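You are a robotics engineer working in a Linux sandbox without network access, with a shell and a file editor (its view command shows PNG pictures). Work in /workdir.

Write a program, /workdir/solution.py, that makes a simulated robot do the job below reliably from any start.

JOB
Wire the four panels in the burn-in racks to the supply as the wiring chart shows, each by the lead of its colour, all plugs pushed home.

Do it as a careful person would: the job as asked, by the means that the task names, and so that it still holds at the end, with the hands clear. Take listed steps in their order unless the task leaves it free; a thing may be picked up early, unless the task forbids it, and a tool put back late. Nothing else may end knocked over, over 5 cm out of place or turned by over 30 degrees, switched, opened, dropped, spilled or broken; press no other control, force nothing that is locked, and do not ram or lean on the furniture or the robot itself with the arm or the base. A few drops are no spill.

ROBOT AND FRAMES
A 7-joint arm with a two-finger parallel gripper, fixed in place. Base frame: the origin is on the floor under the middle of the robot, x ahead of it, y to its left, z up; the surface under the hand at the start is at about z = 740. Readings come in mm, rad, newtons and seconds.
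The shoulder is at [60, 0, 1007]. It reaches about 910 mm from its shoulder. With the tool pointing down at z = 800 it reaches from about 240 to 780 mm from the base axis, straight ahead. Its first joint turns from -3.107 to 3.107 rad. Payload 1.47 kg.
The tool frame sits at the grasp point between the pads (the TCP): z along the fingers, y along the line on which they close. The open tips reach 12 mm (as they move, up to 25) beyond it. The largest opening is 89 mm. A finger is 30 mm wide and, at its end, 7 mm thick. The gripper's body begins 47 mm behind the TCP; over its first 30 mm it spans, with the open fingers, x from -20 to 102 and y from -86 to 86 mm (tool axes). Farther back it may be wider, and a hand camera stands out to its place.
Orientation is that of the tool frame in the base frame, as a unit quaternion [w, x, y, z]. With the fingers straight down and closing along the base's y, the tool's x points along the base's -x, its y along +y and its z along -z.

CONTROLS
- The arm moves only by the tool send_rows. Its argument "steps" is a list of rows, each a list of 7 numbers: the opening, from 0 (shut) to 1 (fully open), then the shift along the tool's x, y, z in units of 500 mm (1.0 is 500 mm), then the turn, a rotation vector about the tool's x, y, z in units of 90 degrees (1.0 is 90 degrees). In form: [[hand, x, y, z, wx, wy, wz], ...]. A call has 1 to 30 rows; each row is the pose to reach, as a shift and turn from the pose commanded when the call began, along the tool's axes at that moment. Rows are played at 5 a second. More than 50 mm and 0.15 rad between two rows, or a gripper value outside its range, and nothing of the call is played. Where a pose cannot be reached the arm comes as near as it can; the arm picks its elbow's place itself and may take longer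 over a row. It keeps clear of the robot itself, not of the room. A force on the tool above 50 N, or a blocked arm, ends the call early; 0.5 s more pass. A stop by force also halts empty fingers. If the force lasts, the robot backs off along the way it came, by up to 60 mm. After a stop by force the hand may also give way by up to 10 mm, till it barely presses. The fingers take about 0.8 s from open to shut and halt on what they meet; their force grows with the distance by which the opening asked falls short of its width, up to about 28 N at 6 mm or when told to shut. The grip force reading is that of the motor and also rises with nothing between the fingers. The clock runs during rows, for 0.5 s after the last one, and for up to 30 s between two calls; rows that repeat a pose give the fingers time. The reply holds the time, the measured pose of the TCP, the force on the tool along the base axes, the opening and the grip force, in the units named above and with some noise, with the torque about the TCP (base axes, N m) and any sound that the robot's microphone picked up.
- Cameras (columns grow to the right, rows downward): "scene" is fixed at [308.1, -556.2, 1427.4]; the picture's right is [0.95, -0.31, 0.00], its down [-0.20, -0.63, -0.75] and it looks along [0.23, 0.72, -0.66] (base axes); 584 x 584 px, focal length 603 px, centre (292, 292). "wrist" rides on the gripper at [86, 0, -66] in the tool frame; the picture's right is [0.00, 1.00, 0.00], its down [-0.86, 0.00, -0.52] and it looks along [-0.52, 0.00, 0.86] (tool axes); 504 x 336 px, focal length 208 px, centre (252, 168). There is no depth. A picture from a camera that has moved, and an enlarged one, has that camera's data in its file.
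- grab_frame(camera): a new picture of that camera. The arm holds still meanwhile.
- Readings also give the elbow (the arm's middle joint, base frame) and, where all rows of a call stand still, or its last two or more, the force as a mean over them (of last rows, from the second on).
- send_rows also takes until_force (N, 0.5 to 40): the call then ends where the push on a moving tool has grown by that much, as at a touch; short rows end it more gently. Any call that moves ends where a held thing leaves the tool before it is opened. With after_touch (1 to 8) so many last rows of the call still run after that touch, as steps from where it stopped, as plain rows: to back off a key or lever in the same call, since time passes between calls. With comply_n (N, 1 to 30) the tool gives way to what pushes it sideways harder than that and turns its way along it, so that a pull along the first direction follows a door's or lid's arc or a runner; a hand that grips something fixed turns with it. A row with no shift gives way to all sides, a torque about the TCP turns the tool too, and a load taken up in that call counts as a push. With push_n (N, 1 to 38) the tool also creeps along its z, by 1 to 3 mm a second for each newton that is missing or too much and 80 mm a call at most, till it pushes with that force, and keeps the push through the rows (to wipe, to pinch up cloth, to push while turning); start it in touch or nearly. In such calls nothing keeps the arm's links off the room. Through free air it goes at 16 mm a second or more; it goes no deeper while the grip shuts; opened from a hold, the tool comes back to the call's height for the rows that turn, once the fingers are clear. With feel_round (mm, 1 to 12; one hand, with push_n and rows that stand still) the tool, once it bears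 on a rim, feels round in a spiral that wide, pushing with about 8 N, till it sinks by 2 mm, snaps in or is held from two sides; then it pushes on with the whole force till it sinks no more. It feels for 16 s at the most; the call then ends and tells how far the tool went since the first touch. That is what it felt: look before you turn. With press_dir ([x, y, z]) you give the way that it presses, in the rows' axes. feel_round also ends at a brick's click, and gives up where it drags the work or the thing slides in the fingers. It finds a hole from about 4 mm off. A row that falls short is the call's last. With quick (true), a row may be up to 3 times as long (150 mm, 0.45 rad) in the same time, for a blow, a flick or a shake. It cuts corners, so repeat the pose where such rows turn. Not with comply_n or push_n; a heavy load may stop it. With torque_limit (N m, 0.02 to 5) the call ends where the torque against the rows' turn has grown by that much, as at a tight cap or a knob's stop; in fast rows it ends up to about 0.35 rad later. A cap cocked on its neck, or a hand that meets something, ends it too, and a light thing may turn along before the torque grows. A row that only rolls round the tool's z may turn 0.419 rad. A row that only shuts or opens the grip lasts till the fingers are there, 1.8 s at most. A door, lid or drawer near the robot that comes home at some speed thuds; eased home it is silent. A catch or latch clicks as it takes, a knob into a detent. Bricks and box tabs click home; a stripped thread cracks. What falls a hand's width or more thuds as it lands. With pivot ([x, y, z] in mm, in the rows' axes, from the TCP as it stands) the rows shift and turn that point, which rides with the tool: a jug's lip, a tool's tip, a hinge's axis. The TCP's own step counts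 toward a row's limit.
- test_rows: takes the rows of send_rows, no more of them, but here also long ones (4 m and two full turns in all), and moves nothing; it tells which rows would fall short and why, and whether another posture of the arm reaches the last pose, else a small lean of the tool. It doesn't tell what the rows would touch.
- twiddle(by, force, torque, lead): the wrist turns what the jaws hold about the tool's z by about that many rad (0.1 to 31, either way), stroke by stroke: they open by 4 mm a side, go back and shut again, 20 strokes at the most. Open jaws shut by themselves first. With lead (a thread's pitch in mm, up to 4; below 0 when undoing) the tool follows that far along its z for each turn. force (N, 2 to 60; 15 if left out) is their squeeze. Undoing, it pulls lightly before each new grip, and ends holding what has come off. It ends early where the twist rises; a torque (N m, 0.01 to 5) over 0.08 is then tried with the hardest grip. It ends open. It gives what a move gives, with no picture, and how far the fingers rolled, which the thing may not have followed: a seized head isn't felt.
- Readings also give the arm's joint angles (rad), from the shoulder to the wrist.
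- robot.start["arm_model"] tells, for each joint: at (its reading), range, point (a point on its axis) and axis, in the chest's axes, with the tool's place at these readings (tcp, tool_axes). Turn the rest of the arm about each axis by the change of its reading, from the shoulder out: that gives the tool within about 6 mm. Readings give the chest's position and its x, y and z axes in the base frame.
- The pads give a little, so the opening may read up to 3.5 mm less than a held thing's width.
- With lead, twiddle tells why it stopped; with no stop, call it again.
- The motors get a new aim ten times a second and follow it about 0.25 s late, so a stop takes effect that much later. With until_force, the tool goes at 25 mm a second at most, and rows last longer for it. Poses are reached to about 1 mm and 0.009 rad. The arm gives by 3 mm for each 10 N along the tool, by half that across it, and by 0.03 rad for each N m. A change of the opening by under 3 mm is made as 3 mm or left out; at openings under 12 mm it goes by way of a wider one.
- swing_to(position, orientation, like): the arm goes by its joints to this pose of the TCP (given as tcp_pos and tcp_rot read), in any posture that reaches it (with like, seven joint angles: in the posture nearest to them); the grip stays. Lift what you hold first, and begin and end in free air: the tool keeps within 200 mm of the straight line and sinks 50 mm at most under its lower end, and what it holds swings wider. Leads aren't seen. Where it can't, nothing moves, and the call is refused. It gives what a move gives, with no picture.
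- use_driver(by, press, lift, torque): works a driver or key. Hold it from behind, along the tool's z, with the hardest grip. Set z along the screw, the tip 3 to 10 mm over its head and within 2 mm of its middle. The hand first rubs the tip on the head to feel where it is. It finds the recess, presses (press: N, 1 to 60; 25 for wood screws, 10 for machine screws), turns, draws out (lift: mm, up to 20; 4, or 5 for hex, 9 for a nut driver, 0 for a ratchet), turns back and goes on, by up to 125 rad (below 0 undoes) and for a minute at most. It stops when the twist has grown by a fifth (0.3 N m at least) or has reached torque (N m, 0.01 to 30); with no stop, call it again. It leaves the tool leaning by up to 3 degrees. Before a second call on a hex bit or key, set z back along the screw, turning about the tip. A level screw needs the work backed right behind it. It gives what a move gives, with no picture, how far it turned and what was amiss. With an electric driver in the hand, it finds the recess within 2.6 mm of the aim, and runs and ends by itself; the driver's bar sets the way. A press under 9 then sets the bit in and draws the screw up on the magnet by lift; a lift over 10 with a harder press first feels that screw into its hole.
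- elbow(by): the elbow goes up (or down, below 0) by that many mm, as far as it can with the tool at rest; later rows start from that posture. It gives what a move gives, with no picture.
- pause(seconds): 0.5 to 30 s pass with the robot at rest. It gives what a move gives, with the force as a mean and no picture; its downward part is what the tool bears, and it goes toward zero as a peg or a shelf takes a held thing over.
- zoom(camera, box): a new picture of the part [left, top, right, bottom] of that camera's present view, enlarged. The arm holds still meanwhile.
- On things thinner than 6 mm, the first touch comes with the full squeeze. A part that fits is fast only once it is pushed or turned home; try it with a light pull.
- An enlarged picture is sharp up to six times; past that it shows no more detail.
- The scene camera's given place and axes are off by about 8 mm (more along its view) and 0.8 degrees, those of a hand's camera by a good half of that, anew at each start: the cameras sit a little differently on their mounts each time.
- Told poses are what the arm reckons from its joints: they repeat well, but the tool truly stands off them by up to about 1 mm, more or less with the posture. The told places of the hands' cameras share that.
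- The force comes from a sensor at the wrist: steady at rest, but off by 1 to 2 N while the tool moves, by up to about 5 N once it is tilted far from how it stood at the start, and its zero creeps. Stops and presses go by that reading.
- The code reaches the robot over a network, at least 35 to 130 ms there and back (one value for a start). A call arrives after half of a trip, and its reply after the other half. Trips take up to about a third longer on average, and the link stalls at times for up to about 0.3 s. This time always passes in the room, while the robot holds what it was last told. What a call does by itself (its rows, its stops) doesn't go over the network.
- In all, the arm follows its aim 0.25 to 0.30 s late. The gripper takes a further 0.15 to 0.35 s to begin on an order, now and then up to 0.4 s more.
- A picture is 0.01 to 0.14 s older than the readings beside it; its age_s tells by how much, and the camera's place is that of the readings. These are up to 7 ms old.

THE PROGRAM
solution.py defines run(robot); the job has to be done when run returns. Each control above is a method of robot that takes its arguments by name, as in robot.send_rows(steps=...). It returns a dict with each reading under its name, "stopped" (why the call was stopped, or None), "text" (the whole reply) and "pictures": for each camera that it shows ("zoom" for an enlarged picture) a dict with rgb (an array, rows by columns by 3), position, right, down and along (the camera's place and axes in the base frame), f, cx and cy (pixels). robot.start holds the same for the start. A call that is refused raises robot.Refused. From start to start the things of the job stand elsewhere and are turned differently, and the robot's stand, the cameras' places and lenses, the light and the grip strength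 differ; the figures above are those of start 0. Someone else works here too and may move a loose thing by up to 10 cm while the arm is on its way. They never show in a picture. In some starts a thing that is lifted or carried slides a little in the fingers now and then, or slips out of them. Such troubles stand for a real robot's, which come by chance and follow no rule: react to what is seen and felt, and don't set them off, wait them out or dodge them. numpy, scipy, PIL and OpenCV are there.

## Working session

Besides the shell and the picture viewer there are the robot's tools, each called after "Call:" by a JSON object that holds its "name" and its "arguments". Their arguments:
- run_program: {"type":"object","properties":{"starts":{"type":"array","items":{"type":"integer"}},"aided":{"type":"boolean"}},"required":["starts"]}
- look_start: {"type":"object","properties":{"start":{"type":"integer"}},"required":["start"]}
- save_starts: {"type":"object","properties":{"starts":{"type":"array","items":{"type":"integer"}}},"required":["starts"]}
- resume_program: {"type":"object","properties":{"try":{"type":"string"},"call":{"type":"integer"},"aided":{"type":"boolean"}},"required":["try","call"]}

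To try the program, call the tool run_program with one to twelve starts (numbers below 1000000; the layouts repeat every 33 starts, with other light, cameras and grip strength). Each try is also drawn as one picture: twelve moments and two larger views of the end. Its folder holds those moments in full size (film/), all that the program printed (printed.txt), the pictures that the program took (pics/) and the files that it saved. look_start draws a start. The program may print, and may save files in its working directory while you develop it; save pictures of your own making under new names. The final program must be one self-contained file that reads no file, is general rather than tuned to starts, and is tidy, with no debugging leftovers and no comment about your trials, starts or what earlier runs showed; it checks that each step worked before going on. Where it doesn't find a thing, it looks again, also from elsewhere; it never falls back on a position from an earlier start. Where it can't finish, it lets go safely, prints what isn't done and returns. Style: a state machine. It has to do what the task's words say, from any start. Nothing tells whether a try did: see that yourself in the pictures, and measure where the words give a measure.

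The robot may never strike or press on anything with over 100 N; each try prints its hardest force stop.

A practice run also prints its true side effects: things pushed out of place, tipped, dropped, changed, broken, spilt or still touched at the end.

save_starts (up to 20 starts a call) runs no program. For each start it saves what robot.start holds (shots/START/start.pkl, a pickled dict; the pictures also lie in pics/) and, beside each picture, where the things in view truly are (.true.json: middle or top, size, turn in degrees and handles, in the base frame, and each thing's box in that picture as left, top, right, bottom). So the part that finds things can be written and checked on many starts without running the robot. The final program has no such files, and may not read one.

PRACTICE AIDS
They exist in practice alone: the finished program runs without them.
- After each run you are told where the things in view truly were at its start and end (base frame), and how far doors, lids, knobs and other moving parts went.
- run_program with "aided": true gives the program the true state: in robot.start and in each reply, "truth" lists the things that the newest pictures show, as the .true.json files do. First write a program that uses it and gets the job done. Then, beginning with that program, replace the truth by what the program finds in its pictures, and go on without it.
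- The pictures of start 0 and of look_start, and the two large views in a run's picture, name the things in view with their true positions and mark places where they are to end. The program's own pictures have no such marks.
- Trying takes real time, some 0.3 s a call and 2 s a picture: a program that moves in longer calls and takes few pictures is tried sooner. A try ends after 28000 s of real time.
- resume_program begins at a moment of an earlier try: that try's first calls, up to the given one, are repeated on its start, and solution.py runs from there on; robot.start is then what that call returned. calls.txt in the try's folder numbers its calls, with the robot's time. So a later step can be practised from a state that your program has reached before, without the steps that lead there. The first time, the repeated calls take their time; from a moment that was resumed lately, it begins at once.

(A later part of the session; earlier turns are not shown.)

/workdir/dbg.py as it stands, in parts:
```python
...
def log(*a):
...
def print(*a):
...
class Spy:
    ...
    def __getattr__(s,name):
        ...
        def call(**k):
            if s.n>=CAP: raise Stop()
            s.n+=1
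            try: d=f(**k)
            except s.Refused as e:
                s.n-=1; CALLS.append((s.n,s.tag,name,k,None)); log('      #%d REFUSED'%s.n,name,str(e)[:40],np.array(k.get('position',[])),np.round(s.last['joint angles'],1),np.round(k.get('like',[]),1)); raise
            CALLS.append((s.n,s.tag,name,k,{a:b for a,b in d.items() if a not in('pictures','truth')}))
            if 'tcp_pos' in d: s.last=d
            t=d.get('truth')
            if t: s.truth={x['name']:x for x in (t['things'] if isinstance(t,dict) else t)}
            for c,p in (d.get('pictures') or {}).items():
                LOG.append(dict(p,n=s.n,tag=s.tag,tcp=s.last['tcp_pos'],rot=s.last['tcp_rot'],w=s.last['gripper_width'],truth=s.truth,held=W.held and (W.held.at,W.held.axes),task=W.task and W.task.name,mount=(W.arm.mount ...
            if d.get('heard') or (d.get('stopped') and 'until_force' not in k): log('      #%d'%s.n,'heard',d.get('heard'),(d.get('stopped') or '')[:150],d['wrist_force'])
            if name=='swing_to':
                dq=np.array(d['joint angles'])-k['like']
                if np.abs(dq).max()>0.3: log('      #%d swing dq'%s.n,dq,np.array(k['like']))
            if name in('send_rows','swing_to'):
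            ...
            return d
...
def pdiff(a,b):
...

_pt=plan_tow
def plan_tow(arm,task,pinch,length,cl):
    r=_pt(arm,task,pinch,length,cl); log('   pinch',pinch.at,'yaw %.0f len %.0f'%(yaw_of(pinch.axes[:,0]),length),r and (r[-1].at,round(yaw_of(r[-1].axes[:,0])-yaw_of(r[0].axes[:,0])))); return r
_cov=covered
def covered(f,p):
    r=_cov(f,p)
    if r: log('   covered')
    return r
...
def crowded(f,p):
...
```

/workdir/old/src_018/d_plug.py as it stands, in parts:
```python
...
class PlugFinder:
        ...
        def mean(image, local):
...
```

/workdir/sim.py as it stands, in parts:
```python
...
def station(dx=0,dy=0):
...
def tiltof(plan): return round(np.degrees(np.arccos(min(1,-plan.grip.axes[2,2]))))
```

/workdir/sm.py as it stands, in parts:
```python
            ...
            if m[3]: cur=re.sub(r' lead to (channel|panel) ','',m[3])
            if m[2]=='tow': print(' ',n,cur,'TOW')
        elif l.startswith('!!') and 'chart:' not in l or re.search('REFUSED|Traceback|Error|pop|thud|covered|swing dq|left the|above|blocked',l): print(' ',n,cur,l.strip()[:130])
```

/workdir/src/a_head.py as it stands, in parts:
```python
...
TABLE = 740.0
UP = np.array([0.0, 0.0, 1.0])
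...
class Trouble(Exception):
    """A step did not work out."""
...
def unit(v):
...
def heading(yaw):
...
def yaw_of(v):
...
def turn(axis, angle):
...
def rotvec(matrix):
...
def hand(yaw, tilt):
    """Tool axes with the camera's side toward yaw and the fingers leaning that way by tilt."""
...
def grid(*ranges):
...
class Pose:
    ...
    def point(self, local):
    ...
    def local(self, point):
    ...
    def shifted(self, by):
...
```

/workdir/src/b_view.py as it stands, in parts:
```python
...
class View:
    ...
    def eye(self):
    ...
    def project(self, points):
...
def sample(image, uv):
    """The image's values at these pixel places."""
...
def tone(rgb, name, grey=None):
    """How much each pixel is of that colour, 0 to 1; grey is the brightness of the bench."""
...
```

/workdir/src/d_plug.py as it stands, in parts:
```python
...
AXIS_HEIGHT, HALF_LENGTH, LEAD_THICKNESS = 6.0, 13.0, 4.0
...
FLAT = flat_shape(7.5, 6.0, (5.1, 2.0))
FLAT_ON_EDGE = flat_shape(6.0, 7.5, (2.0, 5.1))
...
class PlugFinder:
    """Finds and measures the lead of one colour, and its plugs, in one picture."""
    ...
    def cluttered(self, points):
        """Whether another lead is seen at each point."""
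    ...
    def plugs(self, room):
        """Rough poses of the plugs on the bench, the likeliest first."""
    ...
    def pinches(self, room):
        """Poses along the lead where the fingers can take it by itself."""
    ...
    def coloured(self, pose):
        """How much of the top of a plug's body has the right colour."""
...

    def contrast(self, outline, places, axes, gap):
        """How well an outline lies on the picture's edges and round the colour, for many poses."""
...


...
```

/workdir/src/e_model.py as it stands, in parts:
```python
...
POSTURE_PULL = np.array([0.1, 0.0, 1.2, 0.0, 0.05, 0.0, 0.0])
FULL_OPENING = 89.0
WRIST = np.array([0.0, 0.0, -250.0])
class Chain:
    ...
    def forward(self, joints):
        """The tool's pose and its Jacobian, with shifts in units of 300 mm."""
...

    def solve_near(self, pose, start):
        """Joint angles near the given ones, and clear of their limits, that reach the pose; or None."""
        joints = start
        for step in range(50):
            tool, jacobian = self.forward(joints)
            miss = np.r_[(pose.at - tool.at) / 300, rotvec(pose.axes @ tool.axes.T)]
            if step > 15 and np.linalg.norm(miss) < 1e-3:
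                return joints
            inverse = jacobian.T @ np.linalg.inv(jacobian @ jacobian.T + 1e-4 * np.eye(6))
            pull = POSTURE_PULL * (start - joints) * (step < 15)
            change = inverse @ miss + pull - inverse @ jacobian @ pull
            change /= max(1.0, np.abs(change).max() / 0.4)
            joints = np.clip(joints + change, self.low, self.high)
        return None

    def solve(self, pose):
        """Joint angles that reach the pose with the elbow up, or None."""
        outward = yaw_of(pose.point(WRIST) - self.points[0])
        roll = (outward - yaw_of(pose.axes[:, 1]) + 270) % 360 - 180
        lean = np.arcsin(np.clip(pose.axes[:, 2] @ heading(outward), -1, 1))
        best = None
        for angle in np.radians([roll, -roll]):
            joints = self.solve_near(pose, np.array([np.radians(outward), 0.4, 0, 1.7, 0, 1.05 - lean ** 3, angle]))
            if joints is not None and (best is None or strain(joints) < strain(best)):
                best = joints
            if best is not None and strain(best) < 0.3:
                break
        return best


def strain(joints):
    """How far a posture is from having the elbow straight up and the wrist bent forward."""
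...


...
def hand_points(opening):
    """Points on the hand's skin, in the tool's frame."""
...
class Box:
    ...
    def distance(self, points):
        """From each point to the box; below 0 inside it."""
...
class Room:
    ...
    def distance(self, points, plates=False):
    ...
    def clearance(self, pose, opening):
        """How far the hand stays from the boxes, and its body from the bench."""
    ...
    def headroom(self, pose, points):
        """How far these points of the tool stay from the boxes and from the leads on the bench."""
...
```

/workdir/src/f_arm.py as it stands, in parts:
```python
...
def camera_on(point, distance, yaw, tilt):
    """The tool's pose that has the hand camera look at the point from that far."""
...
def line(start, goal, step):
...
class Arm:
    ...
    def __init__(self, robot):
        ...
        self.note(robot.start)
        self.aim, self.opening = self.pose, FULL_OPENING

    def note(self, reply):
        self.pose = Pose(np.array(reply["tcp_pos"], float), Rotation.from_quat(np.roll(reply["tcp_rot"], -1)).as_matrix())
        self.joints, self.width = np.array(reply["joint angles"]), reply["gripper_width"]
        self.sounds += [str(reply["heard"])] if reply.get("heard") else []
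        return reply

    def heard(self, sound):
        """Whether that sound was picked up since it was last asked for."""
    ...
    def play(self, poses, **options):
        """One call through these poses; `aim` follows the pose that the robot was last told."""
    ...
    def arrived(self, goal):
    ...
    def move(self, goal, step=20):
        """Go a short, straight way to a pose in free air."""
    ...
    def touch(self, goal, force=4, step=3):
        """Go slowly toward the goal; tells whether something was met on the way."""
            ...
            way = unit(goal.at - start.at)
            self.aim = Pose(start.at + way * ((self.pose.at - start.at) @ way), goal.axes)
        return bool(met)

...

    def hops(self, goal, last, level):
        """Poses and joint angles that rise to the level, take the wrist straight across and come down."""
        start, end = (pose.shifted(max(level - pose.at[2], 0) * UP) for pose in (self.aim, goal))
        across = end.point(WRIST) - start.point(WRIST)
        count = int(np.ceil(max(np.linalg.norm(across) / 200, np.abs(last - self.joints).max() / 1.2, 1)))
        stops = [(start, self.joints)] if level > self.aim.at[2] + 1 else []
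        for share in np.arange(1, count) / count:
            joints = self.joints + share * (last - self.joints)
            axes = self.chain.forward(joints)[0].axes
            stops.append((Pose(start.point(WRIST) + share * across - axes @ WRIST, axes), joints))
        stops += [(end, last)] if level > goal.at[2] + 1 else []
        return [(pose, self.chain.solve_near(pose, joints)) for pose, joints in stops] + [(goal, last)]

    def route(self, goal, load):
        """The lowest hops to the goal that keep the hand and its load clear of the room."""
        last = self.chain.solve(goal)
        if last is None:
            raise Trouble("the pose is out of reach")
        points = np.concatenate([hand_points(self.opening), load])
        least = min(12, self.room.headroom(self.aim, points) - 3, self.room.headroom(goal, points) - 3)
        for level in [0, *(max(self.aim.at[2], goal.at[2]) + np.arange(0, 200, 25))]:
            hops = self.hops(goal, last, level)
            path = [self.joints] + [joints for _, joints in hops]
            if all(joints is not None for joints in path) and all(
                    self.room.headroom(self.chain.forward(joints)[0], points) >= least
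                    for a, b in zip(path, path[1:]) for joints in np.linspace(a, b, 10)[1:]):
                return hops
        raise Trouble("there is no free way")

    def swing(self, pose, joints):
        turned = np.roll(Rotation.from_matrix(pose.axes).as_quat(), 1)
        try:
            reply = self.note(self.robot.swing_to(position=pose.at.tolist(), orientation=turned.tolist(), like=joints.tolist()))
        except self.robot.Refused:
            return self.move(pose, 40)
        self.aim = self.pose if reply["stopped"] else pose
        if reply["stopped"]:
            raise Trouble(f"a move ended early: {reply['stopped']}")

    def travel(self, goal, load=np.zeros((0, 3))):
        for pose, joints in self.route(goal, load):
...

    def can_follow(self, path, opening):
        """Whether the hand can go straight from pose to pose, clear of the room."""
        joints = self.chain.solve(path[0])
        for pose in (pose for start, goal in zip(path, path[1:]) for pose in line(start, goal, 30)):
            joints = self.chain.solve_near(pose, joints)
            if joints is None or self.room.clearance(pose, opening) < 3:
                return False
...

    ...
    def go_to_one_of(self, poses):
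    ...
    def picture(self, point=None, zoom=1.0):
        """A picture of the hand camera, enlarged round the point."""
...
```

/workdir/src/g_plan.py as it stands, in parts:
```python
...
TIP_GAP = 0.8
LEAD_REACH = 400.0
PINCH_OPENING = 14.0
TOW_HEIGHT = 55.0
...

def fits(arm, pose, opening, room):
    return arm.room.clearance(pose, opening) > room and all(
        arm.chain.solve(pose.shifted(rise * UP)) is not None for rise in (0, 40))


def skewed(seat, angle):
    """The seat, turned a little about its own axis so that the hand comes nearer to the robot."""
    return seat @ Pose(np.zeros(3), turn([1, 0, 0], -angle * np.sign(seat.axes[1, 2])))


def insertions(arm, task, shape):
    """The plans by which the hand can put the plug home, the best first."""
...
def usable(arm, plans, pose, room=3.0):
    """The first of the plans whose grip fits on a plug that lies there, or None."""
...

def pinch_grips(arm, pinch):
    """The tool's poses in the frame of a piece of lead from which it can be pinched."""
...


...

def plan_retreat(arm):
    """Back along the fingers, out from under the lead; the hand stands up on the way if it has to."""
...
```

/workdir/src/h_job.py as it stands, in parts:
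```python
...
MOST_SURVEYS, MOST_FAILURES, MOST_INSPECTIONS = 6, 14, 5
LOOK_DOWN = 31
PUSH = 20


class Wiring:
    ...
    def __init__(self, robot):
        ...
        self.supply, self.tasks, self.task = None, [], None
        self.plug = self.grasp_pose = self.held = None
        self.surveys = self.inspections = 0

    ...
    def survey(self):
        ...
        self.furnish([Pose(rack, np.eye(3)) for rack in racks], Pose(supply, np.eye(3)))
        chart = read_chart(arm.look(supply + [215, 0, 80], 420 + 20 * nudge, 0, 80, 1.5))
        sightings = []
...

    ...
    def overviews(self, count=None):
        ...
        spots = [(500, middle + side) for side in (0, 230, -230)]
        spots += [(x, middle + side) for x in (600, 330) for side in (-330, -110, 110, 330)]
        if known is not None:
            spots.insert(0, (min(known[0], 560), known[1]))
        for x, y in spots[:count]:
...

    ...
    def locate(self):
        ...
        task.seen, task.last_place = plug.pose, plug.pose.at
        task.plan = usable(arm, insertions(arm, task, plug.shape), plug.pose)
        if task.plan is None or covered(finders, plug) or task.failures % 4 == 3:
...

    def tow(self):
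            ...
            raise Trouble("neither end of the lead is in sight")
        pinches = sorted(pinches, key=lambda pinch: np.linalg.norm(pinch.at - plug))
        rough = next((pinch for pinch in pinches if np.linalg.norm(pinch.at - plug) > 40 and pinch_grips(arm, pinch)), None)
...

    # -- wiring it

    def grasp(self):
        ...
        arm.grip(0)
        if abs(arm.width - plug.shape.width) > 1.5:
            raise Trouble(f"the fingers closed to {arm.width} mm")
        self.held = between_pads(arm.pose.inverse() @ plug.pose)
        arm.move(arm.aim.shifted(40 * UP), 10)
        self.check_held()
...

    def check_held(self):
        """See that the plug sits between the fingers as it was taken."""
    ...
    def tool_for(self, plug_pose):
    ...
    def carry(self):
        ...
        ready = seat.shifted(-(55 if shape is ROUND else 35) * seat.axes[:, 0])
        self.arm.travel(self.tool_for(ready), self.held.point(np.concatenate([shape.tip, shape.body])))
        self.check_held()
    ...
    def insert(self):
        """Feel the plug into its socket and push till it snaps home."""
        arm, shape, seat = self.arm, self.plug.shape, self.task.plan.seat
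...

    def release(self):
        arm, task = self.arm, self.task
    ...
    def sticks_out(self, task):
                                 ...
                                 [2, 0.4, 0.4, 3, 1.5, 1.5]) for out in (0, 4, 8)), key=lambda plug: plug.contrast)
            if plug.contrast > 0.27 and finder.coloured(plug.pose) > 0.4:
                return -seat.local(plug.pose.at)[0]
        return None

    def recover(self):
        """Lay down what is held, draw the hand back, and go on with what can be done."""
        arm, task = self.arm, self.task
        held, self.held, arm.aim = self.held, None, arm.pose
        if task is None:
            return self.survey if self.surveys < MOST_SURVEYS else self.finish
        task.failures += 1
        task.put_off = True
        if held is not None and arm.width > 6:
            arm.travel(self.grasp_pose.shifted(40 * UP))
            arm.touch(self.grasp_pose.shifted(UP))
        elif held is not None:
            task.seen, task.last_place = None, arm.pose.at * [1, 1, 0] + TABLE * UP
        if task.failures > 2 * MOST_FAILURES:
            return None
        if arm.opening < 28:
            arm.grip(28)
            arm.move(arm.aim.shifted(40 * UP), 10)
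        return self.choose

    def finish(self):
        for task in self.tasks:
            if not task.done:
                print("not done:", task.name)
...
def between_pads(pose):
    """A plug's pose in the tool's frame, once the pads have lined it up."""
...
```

```bash
cd /workdir; grep -h REFUSED runs/020_start*/log.txt | head -5 | cut -c1-190; python - <<'E'
def sub(f,a,b):
    s=open(f).read(); assert s.count(a)==1,(f,a,s.count(a)); open(f,'w').write(s.replace(a,b))
def cut(f,a,b,new):
    s=open(f).read(); i=s.index(a); j=s.index(b,i) if b else len(s); open(f,'w').write(s[:i]+new+s[j:])
f='src/e_model.py'
cut(f,'    def solve_near','def strain','''    def solve_near(self, pose, start):
        """Joint angles near the given ones and clear of their limits, and whether they reach the pose."""
        joints = start
        for step in range(50):
            tool, jacobian = self.forward(joints)
            miss = np.r_[(pose.at - tool.at) / 300, rotvec(pose.axes @ tool.axes.T)]
            if step > 15 and np.linalg.norm(miss) < 1e-3:
                return joints, True
            damping = 1e-4 if step < 40 else 1e-2
            inverse = jacobian.T @ np.linalg.inv(jacobian @ jacobian.T + damping * np.eye(6))
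            pull = POSTURE_PULL * (start - joints) * (step < 15)
            change = inverse @ miss + pull - inverse @ jacobian @ pull
            change /= max(1.0, np.abs(change).max() / 0.4)
            joints = np.clip(joints + change, self.low, self.high)
        return joints, False

    def solve(self, pose):
        """Joint angles that reach the pose with the elbow up, or None."""
        outward = yaw_of(pose.point(WRIST) - self.points[0])
        roll = (outward - yaw_of(pose.axes[:, 1]) + 270) % 360 - 180
        lean = np.arcsin(np.clip(pose.axes[:, 2] @ heading(outward), -1, 1))
        found = []
        for angle in np.radians([roll, -roll]):
            joints, reached = self.solve_near(pose, np.array([np.radians(outward), 0.4, 0, 1.7, 0, 1.05 - lean ** 3, angle]))
            found += [joints] if reached else []
            if reached and strain(joints) < 0.3:
                break
        return min(found, key=strain, default=None)


''')
f='src/f_arm.py'
sub(f,'''reply["gripper_width"]
''','''reply["gripper_width"]
        self.force = np.array(reply["wrist_force"], float)
''')
cut(f,'    def hops(','    def can_follow','''    def hops(self, goal, last, level):
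        """Postures that rise to the level, take the wrist straight across and come down."""
        start, end = (pose.shifted(max(level - pose.at[2], 0) * UP) for pose in (self.aim, goal))
        across = end.point(WRIST) - start.point(WRIST)
        count = int(np.ceil(max(np.linalg.norm(across) / 200, np.abs(last - self.joints).max() / 1.2, 1)))
        stops = [(start, self.joints)] if level > self.aim.at[2] + 1 else []
        for share in np.arange(1, count) / count:
            joints = self.joints + share * (last - self.joints)
            axes = self.chain.forward(joints)[0].axes
            stops.append((Pose(start.point(WRIST) + share * across - axes @ WRIST, axes), joints))
        stops += [(end, last)] if level > goal.at[2] + 1 else []
        return [self.chain.solve_near(pose, joints)[0] for pose, joints in stops] + [last]

    def route(self, goal, load):
        """The lowest hops to the goal that keep the hand and its load clear of the room, or None."""
        last = self.chain.solve(goal)
        if last is None:
            raise Trouble("the pose is out of reach")
        points = np.concatenate([hand_points(self.opening), load])
        least = min(12, *(self.room.headroom(self.chain.forward(joints)[0], points) - 3 for joints in (self.joints, last)))
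        for level in [0, *(max(self.aim.at[2], goal.at[2]) + np.arange(0, 200, 25))]:
            hops = self.hops(goal, last, level)
            if all(self.room.headroom(self.chain.forward(joints)[0], points) >= least
                   for a, b in zip([self.joints] + hops, hops) for joints in np.linspace(a, b, 10)[1:]):
                return hops
        return None

    def swing(self, pose, joints):
        """Go by the joints, or straight where the robot finds no way for that."""
        turned = np.roll(Rotation.from_matrix(pose.axes).as_quat(), 1)
        try:
            reply = self.note(self.robot.swing_to(position=pose.at.tolist(), orientation=turned.tolist(), like=joints.tolist()))
            self.aim = self.pose if reply["stopped"] else pose
        except self.robot.Refused:
            reply = self.play(line(self.aim, pose, 40))
            self.aim = self.pose
        if reply["stopped"]:
            raise Trouble(f"a move ended early: {reply['stopped']}")

    def travel(self, goal, load=np.zeros((0, 3))):
        """Go to a pose in free air, with these points of a load."""
        hops = self.route(goal, load)
        if hops is None:
            self.back_off()
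            hops = self.route(goal, load)
        if hops is None:
            raise Trouble("there is no free way")
        for joints in hops[:-1]:
            self.swing(self.chain.forward(joints)[0], joints)
        self.swing(goal, hops[-1])
        if not self.arrived(goal):
            self.aim = self.pose
            self.move(goal)

    def back_off(self):
        """Rise, and come toward the middle of the arm's reach, as far as nothing is in the way."""
        out = unit(self.aim.at * [1, 1, 0])
        inward = np.clip(480 - self.aim.at @ out, -60, 60) * out
        for shift in (30 * UP, 40 * UP + inward):
            self.touch(self.aim.shifted(shift), 12, 10)
        self.aim = self.pose

    def press(self, target, way, most):
        """Steer the tool along the line through the target, then push straight on till a snap or that force.

        The arm gives sideways under a push, so each step also takes away the side force.
        """
        for _ in range(25):
            force, miss = self.force - self.unloaded, target.at - self.pose.at
            push = -force @ way
            if any("snap" in sound for sound in self.sounds) or push > most or miss @ way < -6:
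                break
            if push < 3.5 and miss @ way > 3:
                step = 2 * way + 0.7 * (miss - (miss @ way) * way)
            else:
                step = 3.5 * way + 0.35 * (force + push * way)
            self.play([self.aim.shifted(step)])
        self.play([Pose(self.pose.at, self.aim.axes)])

    def draw_out(self, way, length):
        """Pull straight along the way till the tool has come that far."""
        start = self.pose.at
        for _ in range(20):
            force = self.force - self.unloaded
            pull = -force @ way
            if (self.pose.at - start) @ way > length or pull > 30:
                break
            self.play([self.aim.shifted(5 * way + 0.35 * (force + pull * way))])
        self.play([Pose(self.pose.at, self.aim.axes)])
        return (self.pose.at - start) @ way > length - 2

''')
sub(f,'''            joints = self.chain.solve_near(pose, joints)
            if joints is None or self.room.clearance(pose, opening) < 3:''','''            joints, reached = self.chain.solve_near(pose, joints)
            if not reached or self.room.clearance(pose, opening) < 3:''')
sub(f,'''        joints = self.chain.solve(path[0])
''','''        joints = self.chain.solve(path[0])
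        if joints is None:
            return False
''')
sub(f,'self.aim, self.opening = self.pose, FULL_OPENING','self.aim, self.opening, self.unloaded = self.pose, FULL_OPENING, self.force')
sub(f,'''            self.aim = Pose(start.at + way * ((self.pose.at - start.at) @ way), goal.axes)''','''            self.aim = Pose(start.at + way * ((self.pose.at - start.at) @ way), start.axes)''')

f='src/g_plan.py'
cut(f,'def fits(','def skewed','''def fits(arm, pose, opening, room):
    """Whether the hand has that much room there, and the arm an easy posture there and above."""
    if arm.room.clearance(pose, opening) < room:
        return False
    postures = [arm.chain.solve(pose.shifted(rise * UP)) for rise in (0, 40)]
    return (all(joints is not None and strain(joints) < 1.1 for joints in postures)
            and np.abs(postures[0] - postures[1]).max() < 1.0)


''')
cut(f,'def pinch_grips','def plan_retreat','''def grips_from_above(arm, pose, opening, alongs=(0,)):
    """The tool's poses that fit on a thing that lies there, fingers upright and just off the bench."""
    floor = Pose(pose.at * [1, 1, 0] + TABLE * UP, level(pose).axes)
    grips = (floor @ Pose(np.array([along, 0, 25 + TIP_GAP]), hand(yaw, 0)) for along in alongs for yaw in (0, 180))
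    return [grip for grip in grips if fits(arm, grip, opening, 4.0)]


def spot_cost(arm, spot, cluttered):
    """How badly a plug would lie there: on other leads, or near the fixtures."""
    footprint = spot.point(grid(np.arange(-36, 31, 3), np.arange(-24, 25, 3), [-3]))
    return 3 * cluttered(footprint).sum() + 4 * max(60 - arm.room.distance(spot.at, plates=True), 0)


def plan_tow(arm, task, grip, plug, cluttered):
    """The tool's poses that lift the pinched lead and draw the plug, now about at `plug`, onto the open bench."""
    offset = (plug - grip.at) * [1, 1, 0]
    length = np.linalg.norm(offset)
    anchor = task.other_end.socket.at if task.other_end.done else plug
    ends = grid(np.arange(360, 521, 20), grip.at[1] + np.arange(-200, 201, 20), [TABLE + AXIS_HEIGHT])
    ends = ends[np.linalg.norm(ends - anchor, axis=1) + min(length, 120) < LEAD_REACH]
    costs = [abs(np.linalg.norm(end - plug) - length - 70 - 10 * task.failures) + np.linalg.norm(end - grip.at) / 4
             + spot_cost(arm, Pose(end + offset * min(1, 70 / length), turn(UP, yaw_of(offset))), cluttered) for end in ends]
    for end in ends[np.argsort(costs)][:40]:
        down = Pose(np.array([end[0], end[1], grip.at[2] + 3]), grip.axes)
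        path = [grip, grip.shifted(TOW_HEIGHT * UP), down.shifted(TOW_HEIGHT * UP), down]
        if arm.can_follow(path, PINCH_OPENING):
            return path
    return None


def plan_lay_down(arm, task, plug, grasp, cluttered):
    """The tool's poses that draw a held plug straight away from its lead's other end, onto a good spot.

    That takes the kinks out of the lead, which would tip the plug. `grasp` took it as it lay at `plug`.
    """
    other = task.other_end
    root = other.socket.point([-80, 0, 0]) if other.done else plug.point([-330, 0, 0])
    lying = Pose(plug.at * [1, 1, 0] + (TABLE + AXIS_HEIGHT) * UP, level(plug).axes)
    grip, plans = lying.inverse() @ grasp, insertions(arm, task, task.shape)
    spots = [Pose(at, turn(UP, yaw_of(at - root) + more)) for more in (0, 25, -25)
             for at in grid(np.arange(380, 581, 20), root[1] + np.arange(-380, 381, 20), [lying.at[2]])
             if 200 < np.linalg.norm(at - root) < LEAD_REACH - 30]
    costs = [abs(np.linalg.norm(spot.at - root) - 340) / 2 + np.linalg.norm(spot.at - plug.at) / 4
             + np.linalg.norm(spot.at - task.socket.at) / 4 + abs(spot.local(root)[1]) / 3
             + spot_cost(arm, spot, cluttered) + 30 * (np.linalg.norm(spot.at - plug.at) < 15) for spot in spots]
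    for spot in (spots[k] for k in np.argsort(costs)[:150]):
        down, back = spot @ grip, -spot.axes[:, 0]
        path = [down.shifted(130 * back + 45 * UP), down.shifted(90 * back + 12 * UP), down.shifted(10 * UP)]
        if fits(arm, down, 30, 6) and usable(arm, plans, spot, 8) and arm.can_follow(path, 20):
            return spot, path
    return lying, [grasp.shifted(40 * UP), grasp.shifted(10 * UP)]


''')

f='src/h_job.py'
sub(f,'420 + 20 * nudge, 0, 80, 1.5','420 + 20 * nudge, 0, 68 + 12 * (nudge % 2), 1.5')
sub(f,'self.plug = self.grasp_pose = self.held = None','self.plug = self.grasp_pose = self.held = self.bench = None')
sub(f,'for x in (600, 330) for side in (-330, -110, 110, 330)]','for x, sides in ((620, (-160, 160)), (480, (-420, 420))) for side in sides]')
sub(f,'spots.insert(0, (min(known[0], 560), known[1]))','spots.insert(0, (np.clip(known[0], 470, 560), known[1]))')
cut(f,'        task.plan = usable(','    def tow','''        self.bench = PlugFinder(arm.picture(), task.colour)
        task.plan = usable(arm, insertions(arm, task, plug.shape), plug.pose)
        grips = [level(plug.pose) @ task.plan.grip] if task.plan else grips_from_above(arm, plug.pose, plug.shape.opening, (0, -8, 8))
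        if not grips or covered(finders, plug) or task.failures % 4 == 3:
            return self.tow
        rise = max(TABLE + plug.shape.half_height - plug.pose.at[2], 0) + (LEAD_THICKNESS if crowded(above, plug) else 0)
        self.grasp_pose = grips[0].shifted(rise * UP)
        return self.grasp

''')
cut(f,'        pinches = sorted(pinches','    # -- wiring it','''
        def takes(pinch):
            return np.linalg.norm(pinch.at - plug) > 40 and grips_from_above(arm, pinch, PINCH_OPENING)

        rough = next(filter(takes, sorted(pinches, key=lambda pinch: np.linalg.norm(pinch.at - plug))), None)
        if rough is None:
            raise Trouble("no free piece of the lead is in sight")
        arm.go_to_one_of(camera_on(rough.at, 190, yaw, LOOK_DOWN + lean) for lean in (0, 20) for yaw in (0, 90, -90))
        close = PlugFinder(arm.picture(rough.at, 3), task.colour).pinches(arm.room)
        pinch = next(filter(takes, sorted(close, key=lambda pinch: np.linalg.norm(pinch.at - rough.at))), None)
        if pinch is None:
            raise Trouble("the free piece of the lead is not found again")
        path = plan_tow(arm, task, takes(pinch)[0], plug, finders[0].cluttered)
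        if path is None:
            raise Trouble("there is no good place to draw the plug to")
        arm.grip(PINCH_OPENING)
        arm.travel(path[0].shifted(40 * UP))
        arm.move(path[0].shifted(12 * UP))
        if arm.touch(path[0].shifted(-3 * UP), 3, 1.5):
            arm.move(arm.aim.shifted(TIP_GAP * UP))
        arm.grip(0)
        task.seen, task.false_places = None, ()
        task.failures += 1
        if any(arm.touch(pose, 4, 15) for pose in path[1:]):
            print("tow: the lead does not come freely")
        task.last_place = arm.pose.at + (plug - path[0].at) * 0.5
        arm.grip(24)
        arm.move(arm.aim.shifted(45 * UP))
        return self.search

''')
cut(f,'        if abs(arm.width - plug.shape.width) > 1.5:','    def check_held','''        if not 10.5 < arm.width < 20.5:
            raise Trouble(f"the fingers closed to {arm.width} mm")
        self.held = between_pads(arm.pose.inverse() @ plug.pose)
        arm.move(arm.aim.shifted(40 * UP), 10)
        if self.task.plan is None or abs(arm.width - plug.shape.width) > 0.9:
            self.task.failures += 1
            return self.lay_down
        self.check_held()
        return self.carry

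    def lay_down(self):
        """Put the held plug back on the bench, on a spot where it can be taken well."""
        arm, task = self.arm, self.task
        spot, path = plan_lay_down(arm, task, self.plug.pose, self.grasp_pose, self.bench.cluttered)
        arm.travel(path[0], self.load())
        for pose in path[1:]:
            arm.move(pose, 15)
        arm.touch(path[-1].shifted(-9.5 * UP))
        arm.grip(30)
        self.held, task.seen, task.last_place = None, spot, spot.at
        arm.move(arm.aim.shifted(45 * UP))
        return self.choose

    def load(self):
        return self.held.point(np.concatenate([self.plug.shape.tip, self.plug.shape.body]))

''')
sub(f,'self.held.point(np.concatenate([shape.tip, shape.body])))','self.load())')
cut(f,'        """Feel the plug into','    def release','''        """Push the plug home till it snaps; where it misses its socket, feel for that first."""
        arm, shape, seat = self.arm, self.plug.shape, self.task.plan.seat
        home, way = self.tool_for(seat), seat.axes[:, 0]
        arm.move(home.shifted(-(shape.tip_length + 6) * way), 8)
        arm.unloaded = arm.force
        arm.heard("snap")
        arm.press(home, way, 25)
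        log('      press',pdiff(seat,arm.pose@self.held),arm.sounds)
        if arm.heard("snap"):
            return self.release
        tip = self.held.point([HALF_LENGTH + shape.tip_length, 0, 0])
        arm.play([arm.aim] * 3, push_n=12, feel_round=4, press_dir=(arm.aim.axes.T @ way).tolist(), pivot=tip.tolist())
        log('      felt',pdiff(seat,arm.pose@self.held),arm.sounds)
        arm.press(arm.pose.shifted(((home.at - arm.pose.at) @ way) * way), way, 30)
        log('      press2',pdiff(seat,arm.pose@self.held),arm.sounds)
        if arm.heard("snap"):
            return self.release
        raise Trouble(f"the plug did not snap in; it stayed {(home.at - arm.pose.at) @ way:.1f} mm short")

''')
sub(f,'''            if plug.contrast > 0.27 and finder.coloured(plug.pose) > 0.4:
''','''            log('      seen',plug.contrast,finder.shows(plug.pose))
            if plug.contrast > 0.27 and finder.shows(plug.pose):
''')
cut(f,'    def recover','    def finish','''    def recover(self):
        """Free the hand, and go on with what can be done."""
        arm, task = self.arm, self.task
        if task is None:
            return self.survey if self.surveys < MOST_SURVEYS else self.finish
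        task.failures += 1
        task.put_off = True
        if task.failures > 2 * MOST_FAILURES:
            return self.finish
        if self.held is not None:
            place = arm.pose.point(self.held.at)
            task.seen, task.last_place = None, place * [1, 1, 0] + TABLE * UP
            self.troubles_holding += 1
            if arm.width > 10 and self.troubles_holding < 3:
                if np.linalg.norm(place - task.socket.at) > 35 or arm.draw_out(-task.socket.axes[:, 0], 30):
                    return self.lay_down
        self.held = None
        if arm.opening < FULL_OPENING:
            arm.grip(max(arm.opening, 28))
            arm.back_off()
        return self.choose

''')
sub(f,'self.surveys = self.inspections = 0','self.surveys = self.inspections = self.troubles_holding = 0')
sub(f,'''        self.held = between_pads(arm.pose.inverse() @ plug.pose)
''','''        self.held, self.troubles_holding = between_pads(arm.pose.inverse() @ plug.pose), 0
''')
sub(f,'PUSH = 20\n','')
sub('src/d_plug.py','''    def contrast(self''','''    def shows(self, pose):
        """Whether a plug's colour and its dark sleeve are seen where they would be, in light or in shade."""
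        own = tone(self.rgb, self.colour, 0.5 * self.grey)
        body = sample(own, self.view.project(pose.point(grid(np.arange(-10, 5, 2), [-2, 0, 2], [0]))))
        sleeve = sample(self.dark, self.view.project(pose.point(grid([-19, -20, -21], [-1, 0, 1], [0]))))
        return body.mean() > 0.5 and sleeve.mean() > 0.4

    def contrast(self''')

s=open('dbg.py').read()
i=s.index('_pt=plan_tow'); j=s.index('_cov=covered')
s=s[:i]+'''_pt=plan_tow
def plan_tow(arm,task,grip,plug,cl):
    r=_pt(arm,task,grip,plug,cl); log('   pinch',grip.at,'plug',plug,'to',r and r[-1].at); return r
_pl=plan_lay_down
def plan_lay_down(*a):
    r=_pl(*a); log('   lay',r[0].at,round(yaw_of(r[0].axes[:,0])),len(r[1])); return r
'''+s[j:]
s=s.replace("if d.get('heard') or (d.get('stopped') and 'until_force' not in k):","if d.get('heard') not in(None,'snap') or (d.get('stopped') and 'until_force' not in k and 'feel_round' not in k):")
open('dbg.py','w').write(s)
s=open('sm.py').read()
s=s.replace("            if m[2]=='tow': print(' ',n,cur,'TOW')","            if m[2] in('tow','lay_down'): print(' ',n,cur,m[2].upper())").replace("l.strip()[:130]","re.sub(' +',' ',l.strip())[:170]").replace("|above|blocked","|limit|blocked|felt|press2")
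open('sm.py','w').write(s)
E
cat > t15.py <<'E'
from sim import *
import time
for dx,dy in ((0,0),(50,0),(0,-50)):
  W,T=station(dx,dy); arm=W.arm
  for n in 'ABDC':
    t=T[n]; t.other_end.done=True
    out=[]
    for sh in (FLAT,FLAT_ON_EDGE):
        ps=insertions(arm,t,sh); out.append(' '.join('%d:%.1f'%(tiltof(p),strain(arm.chain.solve(p.seat@p.grip))) for p in ps[:4]))
    P=Pose(np.array([480,330. if n in 'AB' else -100,746]),turn(UP,24)); g=grips_from_above(arm,P,27)[0]; t0=time.time()
    spot,path=plan_lay_down(arm,t,P,g,lambda p:np.zeros(len(p),bool))
    print(dx,dy,n,out,spot.at,round(yaw_of(spot.axes[:,0])),len(path),'%.1fs'%(time.time()-t0))
    arm.room.plugs[t]=Box(t.socket,(-65,-8,-8),(0,8,8))
E
python t15.py
```

```text
0 0 A ['55:0.0 60:0.0 50:0.0 45:0.0', '55:0.0 60:0.0 50:0.0 65:0.0'] [500. 426. 746.] 103 3 1.1s
0 0 B ['55:0.0 60:0.0 50:0.0 65:0.0', '55:0.0 60:0.0 50:0.0 65:0.0'] [500. 522. 746.] 103 3 0.7s
0 0 D ['55:0.0 60:0.0 50:0.0 65:0.0', '55:0.3 60:0.3 50:0.3 65:0.1'] [ 500. -166.  746.] -103 3 0.8s
0 0 C ['65:0.0 60:0.0 65:0.0', '55:0.4 60:0.4 50:0.3 65:0.2'] [ 500. -262.  746.] -103 3 0.4s
50 0 A ['35:0.0 30:0.0', '55:0.0 50:0.0 45:0.0 40:0.0'] [520. 426. 746.] 108 3 2.9s
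50 0 B ['55:0.0 50:0.0 45:0.0 40:0.0', '55:0.0 60:0.0 50:0.0 65:0.0'] [560. 522. 746.] 101 3 0.8s
50 0 D ['55:0.0 60:0.0 50:0.0 65:0.0', '55:0.3 60:0.2 50:0.3 65:0.1'] [ 520. -166.  746.] -108 3 1.0s
50 0 C ['65:0.0 65:0.0', '55:0.4 60:0.3 50:0.4 65:0.1'] [ 520. -262.  746.] -108 3 0.5s
0 -50 A ['55:0.0 60:0.0 50:0.0 65:0.0', '55:0.0 60:0.0 50:0.0 65:0.0'] [500. 376. 746.] 103 3 1.1s
0 -50 B ['55:0.0 60:0.0 50:0.0 65:0.0', '55:0.1 60:0.0 50:0.1 65:0.0'] [500. 472. 746.] 103 3 0.6s
0 -50 D ['55:0.0 60:0.0 50:0.0 65:0.0', '55:0.2 60:0.2 50:0.2 65:0.1'] [ 500. -216.  746.] -103 3 0.9s
0 -50 C ['65:0.0 60:0.0 65:0.0', '55:0.3 60:0.3 50:0.3 65:0.2'] [ 500. -312.  746.] -103 3 0.4s
```

```bash
cd /workdir; ls; cat mk.sh; wc -l src/*; cat src/a_head.py src/b_view.py
```

```text
ba0.py
cl.py
dbg.py
dev.py
exp_ins.py
exp_probe.py
geo0.py
held.py
kin.py
lib.py
mk.sh
old
ov.py
pics
raw.py
runs
shots
show.py
sim.py
sm.py
solution.py
src
start0
t1.py
t10.py
t11.py
t12.py
t13.py
t14.py
t15.py
t2.py
t3.py
t4.py
t5.py
t6.py
t7.py
t8.py
t9.py
tools.py
v
#!/bin/bash
# ./mk.sh dev | final
cd /workdir
python - "$1" <<'P'
import glob,sys,re
s='\n\n\n'.join(open(f).read().strip('\n') for f in sorted(glob.glob('src/*.py')))+'\n'
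if sys.argv[1]=='dev':
    body=s[s.index('class Wiring'):]
    names=sorted(set(re.findall(r'(?:return|if .* else|state =) self\.(\w+)\b(?![.(\[])',body))&set(re.findall(r'def (\w+)\(self\):',body)))
    s+='STATES=%r\n'%names+open('dbg.py').read()
open('solution.py','w').write(s); compile(s,'solution.py','exec')
P
   87 src/a_head.py
   89 src/b_view.py
  147 src/c_fix.py
  218 src/d_plug.py
  148 src/e_model.py
  201 src/f_arm.py
  149 src/g_plan.py
  378 src/h_job.py
 1417 total
"""Wire the four burn-in panels to the supply as the wiring chart shows.

The hand camera finds the sockets (and, from them, its own place on the hand) and
reads the chart and the labels. Then each plug is picked up, measured in the fingers
and felt into its socket; at the end every plug is checked by sight.
Lengths are in mm and angles in degrees, but for the joints (rad).
"""
import functools
import itertools
from dataclasses import dataclass, replace

import cv2
import numpy as np
from scipy import ndimage
from scipy.optimize import least_squares, linear_sum_assignment
from scipy.spatial.transform import Rotation

TABLE = 740.0
UP = np.array([0.0, 0.0, 1.0])
COLOURS = ("red", "yellow", "blue", "white")


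class Trouble(Exception):
    """A step did not work out."""


# ---------------------------------------------------------------- geometry

def unit(v):
    return np.asarray(v, float) / np.linalg.norm(v)


def heading(yaw):
    return np.array([np.cos(np.radians(yaw)), np.sin(np.radians(yaw)), 0.0])


def yaw_of(v):
    return float(np.degrees(np.arctan2(v[1], v[0])))


def turn(axis, angle):
    return Rotation.from_rotvec(np.radians(angle) * np.asarray(axis, float)).as_matrix()


def rotvec(matrix):
    return Rotation.from_matrix(matrix).as_rotvec()


def frame(forward, top):
    """Axes (forward, left, top) as columns."""
    return np.stack([forward, np.cross(top, forward), top], axis=1)


def hand(yaw, tilt):
    """Tool axes with the camera's side toward yaw and the fingers leaning that way by tilt."""
    return turn(UP, yaw) @ turn([0, 1, 0], -tilt) @ np.diag([1.0, -1.0, -1.0])


def grid(*ranges):
    return np.array(list(itertools.product(*ranges)), float)


@dataclass
class Pose:
    at: np.ndarray
    axes: np.ndarray

    def __matmul__(self, other):
        return Pose(self.point(other.at), self.axes @ other.axes)

    def point(self, local):
        return self.at + np.asarray(local, float) @ self.axes.T

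    def local(self, point):
        return (np.asarray(point, float) - self.at) @ self.axes

    def inverse(self):
        return Pose(-self.at @ self.axes, self.axes.T)

    def shifted(self, by):
        return Pose(self.at + by, self.axes)

    def toward(self, other, share):
        swing = Rotation.from_rotvec(share * rotvec(other.axes @ self.axes.T)).as_matrix()
        return Pose(self.at + share * (other.at - self.at), swing @ self.axes)


# ---------------------------------------------------------------- pictures

CAMERA_ON_HAND = Pose(np.array([86.0, 0.0, -66.0]),
                      np.array([[0.0, -0.856, -0.517], [1.0, 0.0, 0.0], [0.0, -0.517, 0.856]]))
HUES = {"red": (2, 20), "yellow": (49, 20), "green": (152, 30), "blue": (220, 22)}


class Mount:
    """How the hand camera truly sits, relative to its told place."""

    def __init__(self):
        self.set(np.zeros(6))

    def set(self, values):
        self.error = Pose(np.array(values[:3]), Rotation.from_rotvec(np.radians(values[3:6])).as_matrix())


class View:
    """A picture of the hand camera with its geometry."""

    def __init__(self, picture, mount):
        self.rgb = np.asarray(picture["rgb"], np.float32)
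        axes = np.stack([picture[k] for k in ("right", "down", "along")], axis=1)
        self.told = Pose(np.asarray(picture["position"], float), axes)
        self.mount = mount
        self.f = float(picture["f"])
        self.centre = np.array([picture["cx"], picture["cy"]], float) - 0.5

    @property
    def eye(self):
        return self.told @ self.mount.error

    def project(self, points):
        local = self.eye.local(points)
        return self.centre + self.f * local[..., :2] / np.maximum(local[..., 2:], 1.0)

    def sees(self, points, margin=0):
        uv = self.project(points)
        return np.all((uv >= margin) & (uv < np.array(self.rgb.shape[1::-1]) - margin), axis=-1)

    def on_level(self, uv, z):
        eye, flat = self.eye, (np.asarray(uv, float) - self.centre) / self.f
        rays = np.concatenate([flat, np.ones_like(flat[..., :1])], axis=-1) @ eye.axes.T
        return eye.at + rays * (z - eye.at[2]) / np.minimum(rays[..., 2:], -1e-3)

    def pixels_per_mm(self, point):
        return self.f / self.eye.local(point)[2]


def sample(image, uv):
    """The image's values at these pixel places."""
    rows = np.ascontiguousarray(uv, np.float32).reshape(-1, uv.shape[-2], 2)
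    parts = [cv2.remap(image, rows[k:k + 30000], None, cv2.INTER_LINEAR, borderMode=cv2.BORDER_REPLICATE)
             for k in range(0, len(rows), 30000)]
    return np.concatenate(parts).reshape(uv.shape[:-1] + image.shape[2:])


def ramp(x, low, high):
    return np.clip((x - low) / (high - low), 0.0, 1.0).astype(np.float32)


def tone(rgb, name, grey=None):
    """How much each pixel is of that colour, 0 to 1; grey is the brightness of the bench."""
    hue, saturation, value = cv2.split(cv2.cvtColor(rgb + 2.0, cv2.COLOR_RGB2HSV))
    if name in HUES:
        middle, width = HUES[name]
        near = ramp(np.abs((hue - middle + 180) % 360 - 180), width + 4, width - 4)
        return near * ramp(saturation, 0.33, 0.52) * ramp(value, 14, 30)
    if name == "white":
        return ramp(value / grey, 1.15, 1.45) * ramp(saturation, 0.36, 0.26)
    return ramp(value / grey, 0.72, 0.48)


def blobs(mask, least):
    """The connected parts of a mask that have at least so many pixels."""
    labels, count = ndimage.label(mask)
    sizes = np.bincount(labels.ravel(), minlength=count + 1)
    return [labels == k for k in range(1, count + 1) if sizes[k] >= least]


def middle_of(weights):
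    return np.array(ndimage.center_of_mass(weights)[::-1])


def grown(mask, by):
    disc = cv2.getStructuringElement(cv2.MORPH_ELLIPSE, (2 * int(by) + 1,) * 2)
    return cv2.dilate(mask.astype(np.uint8), disc) > 0
```

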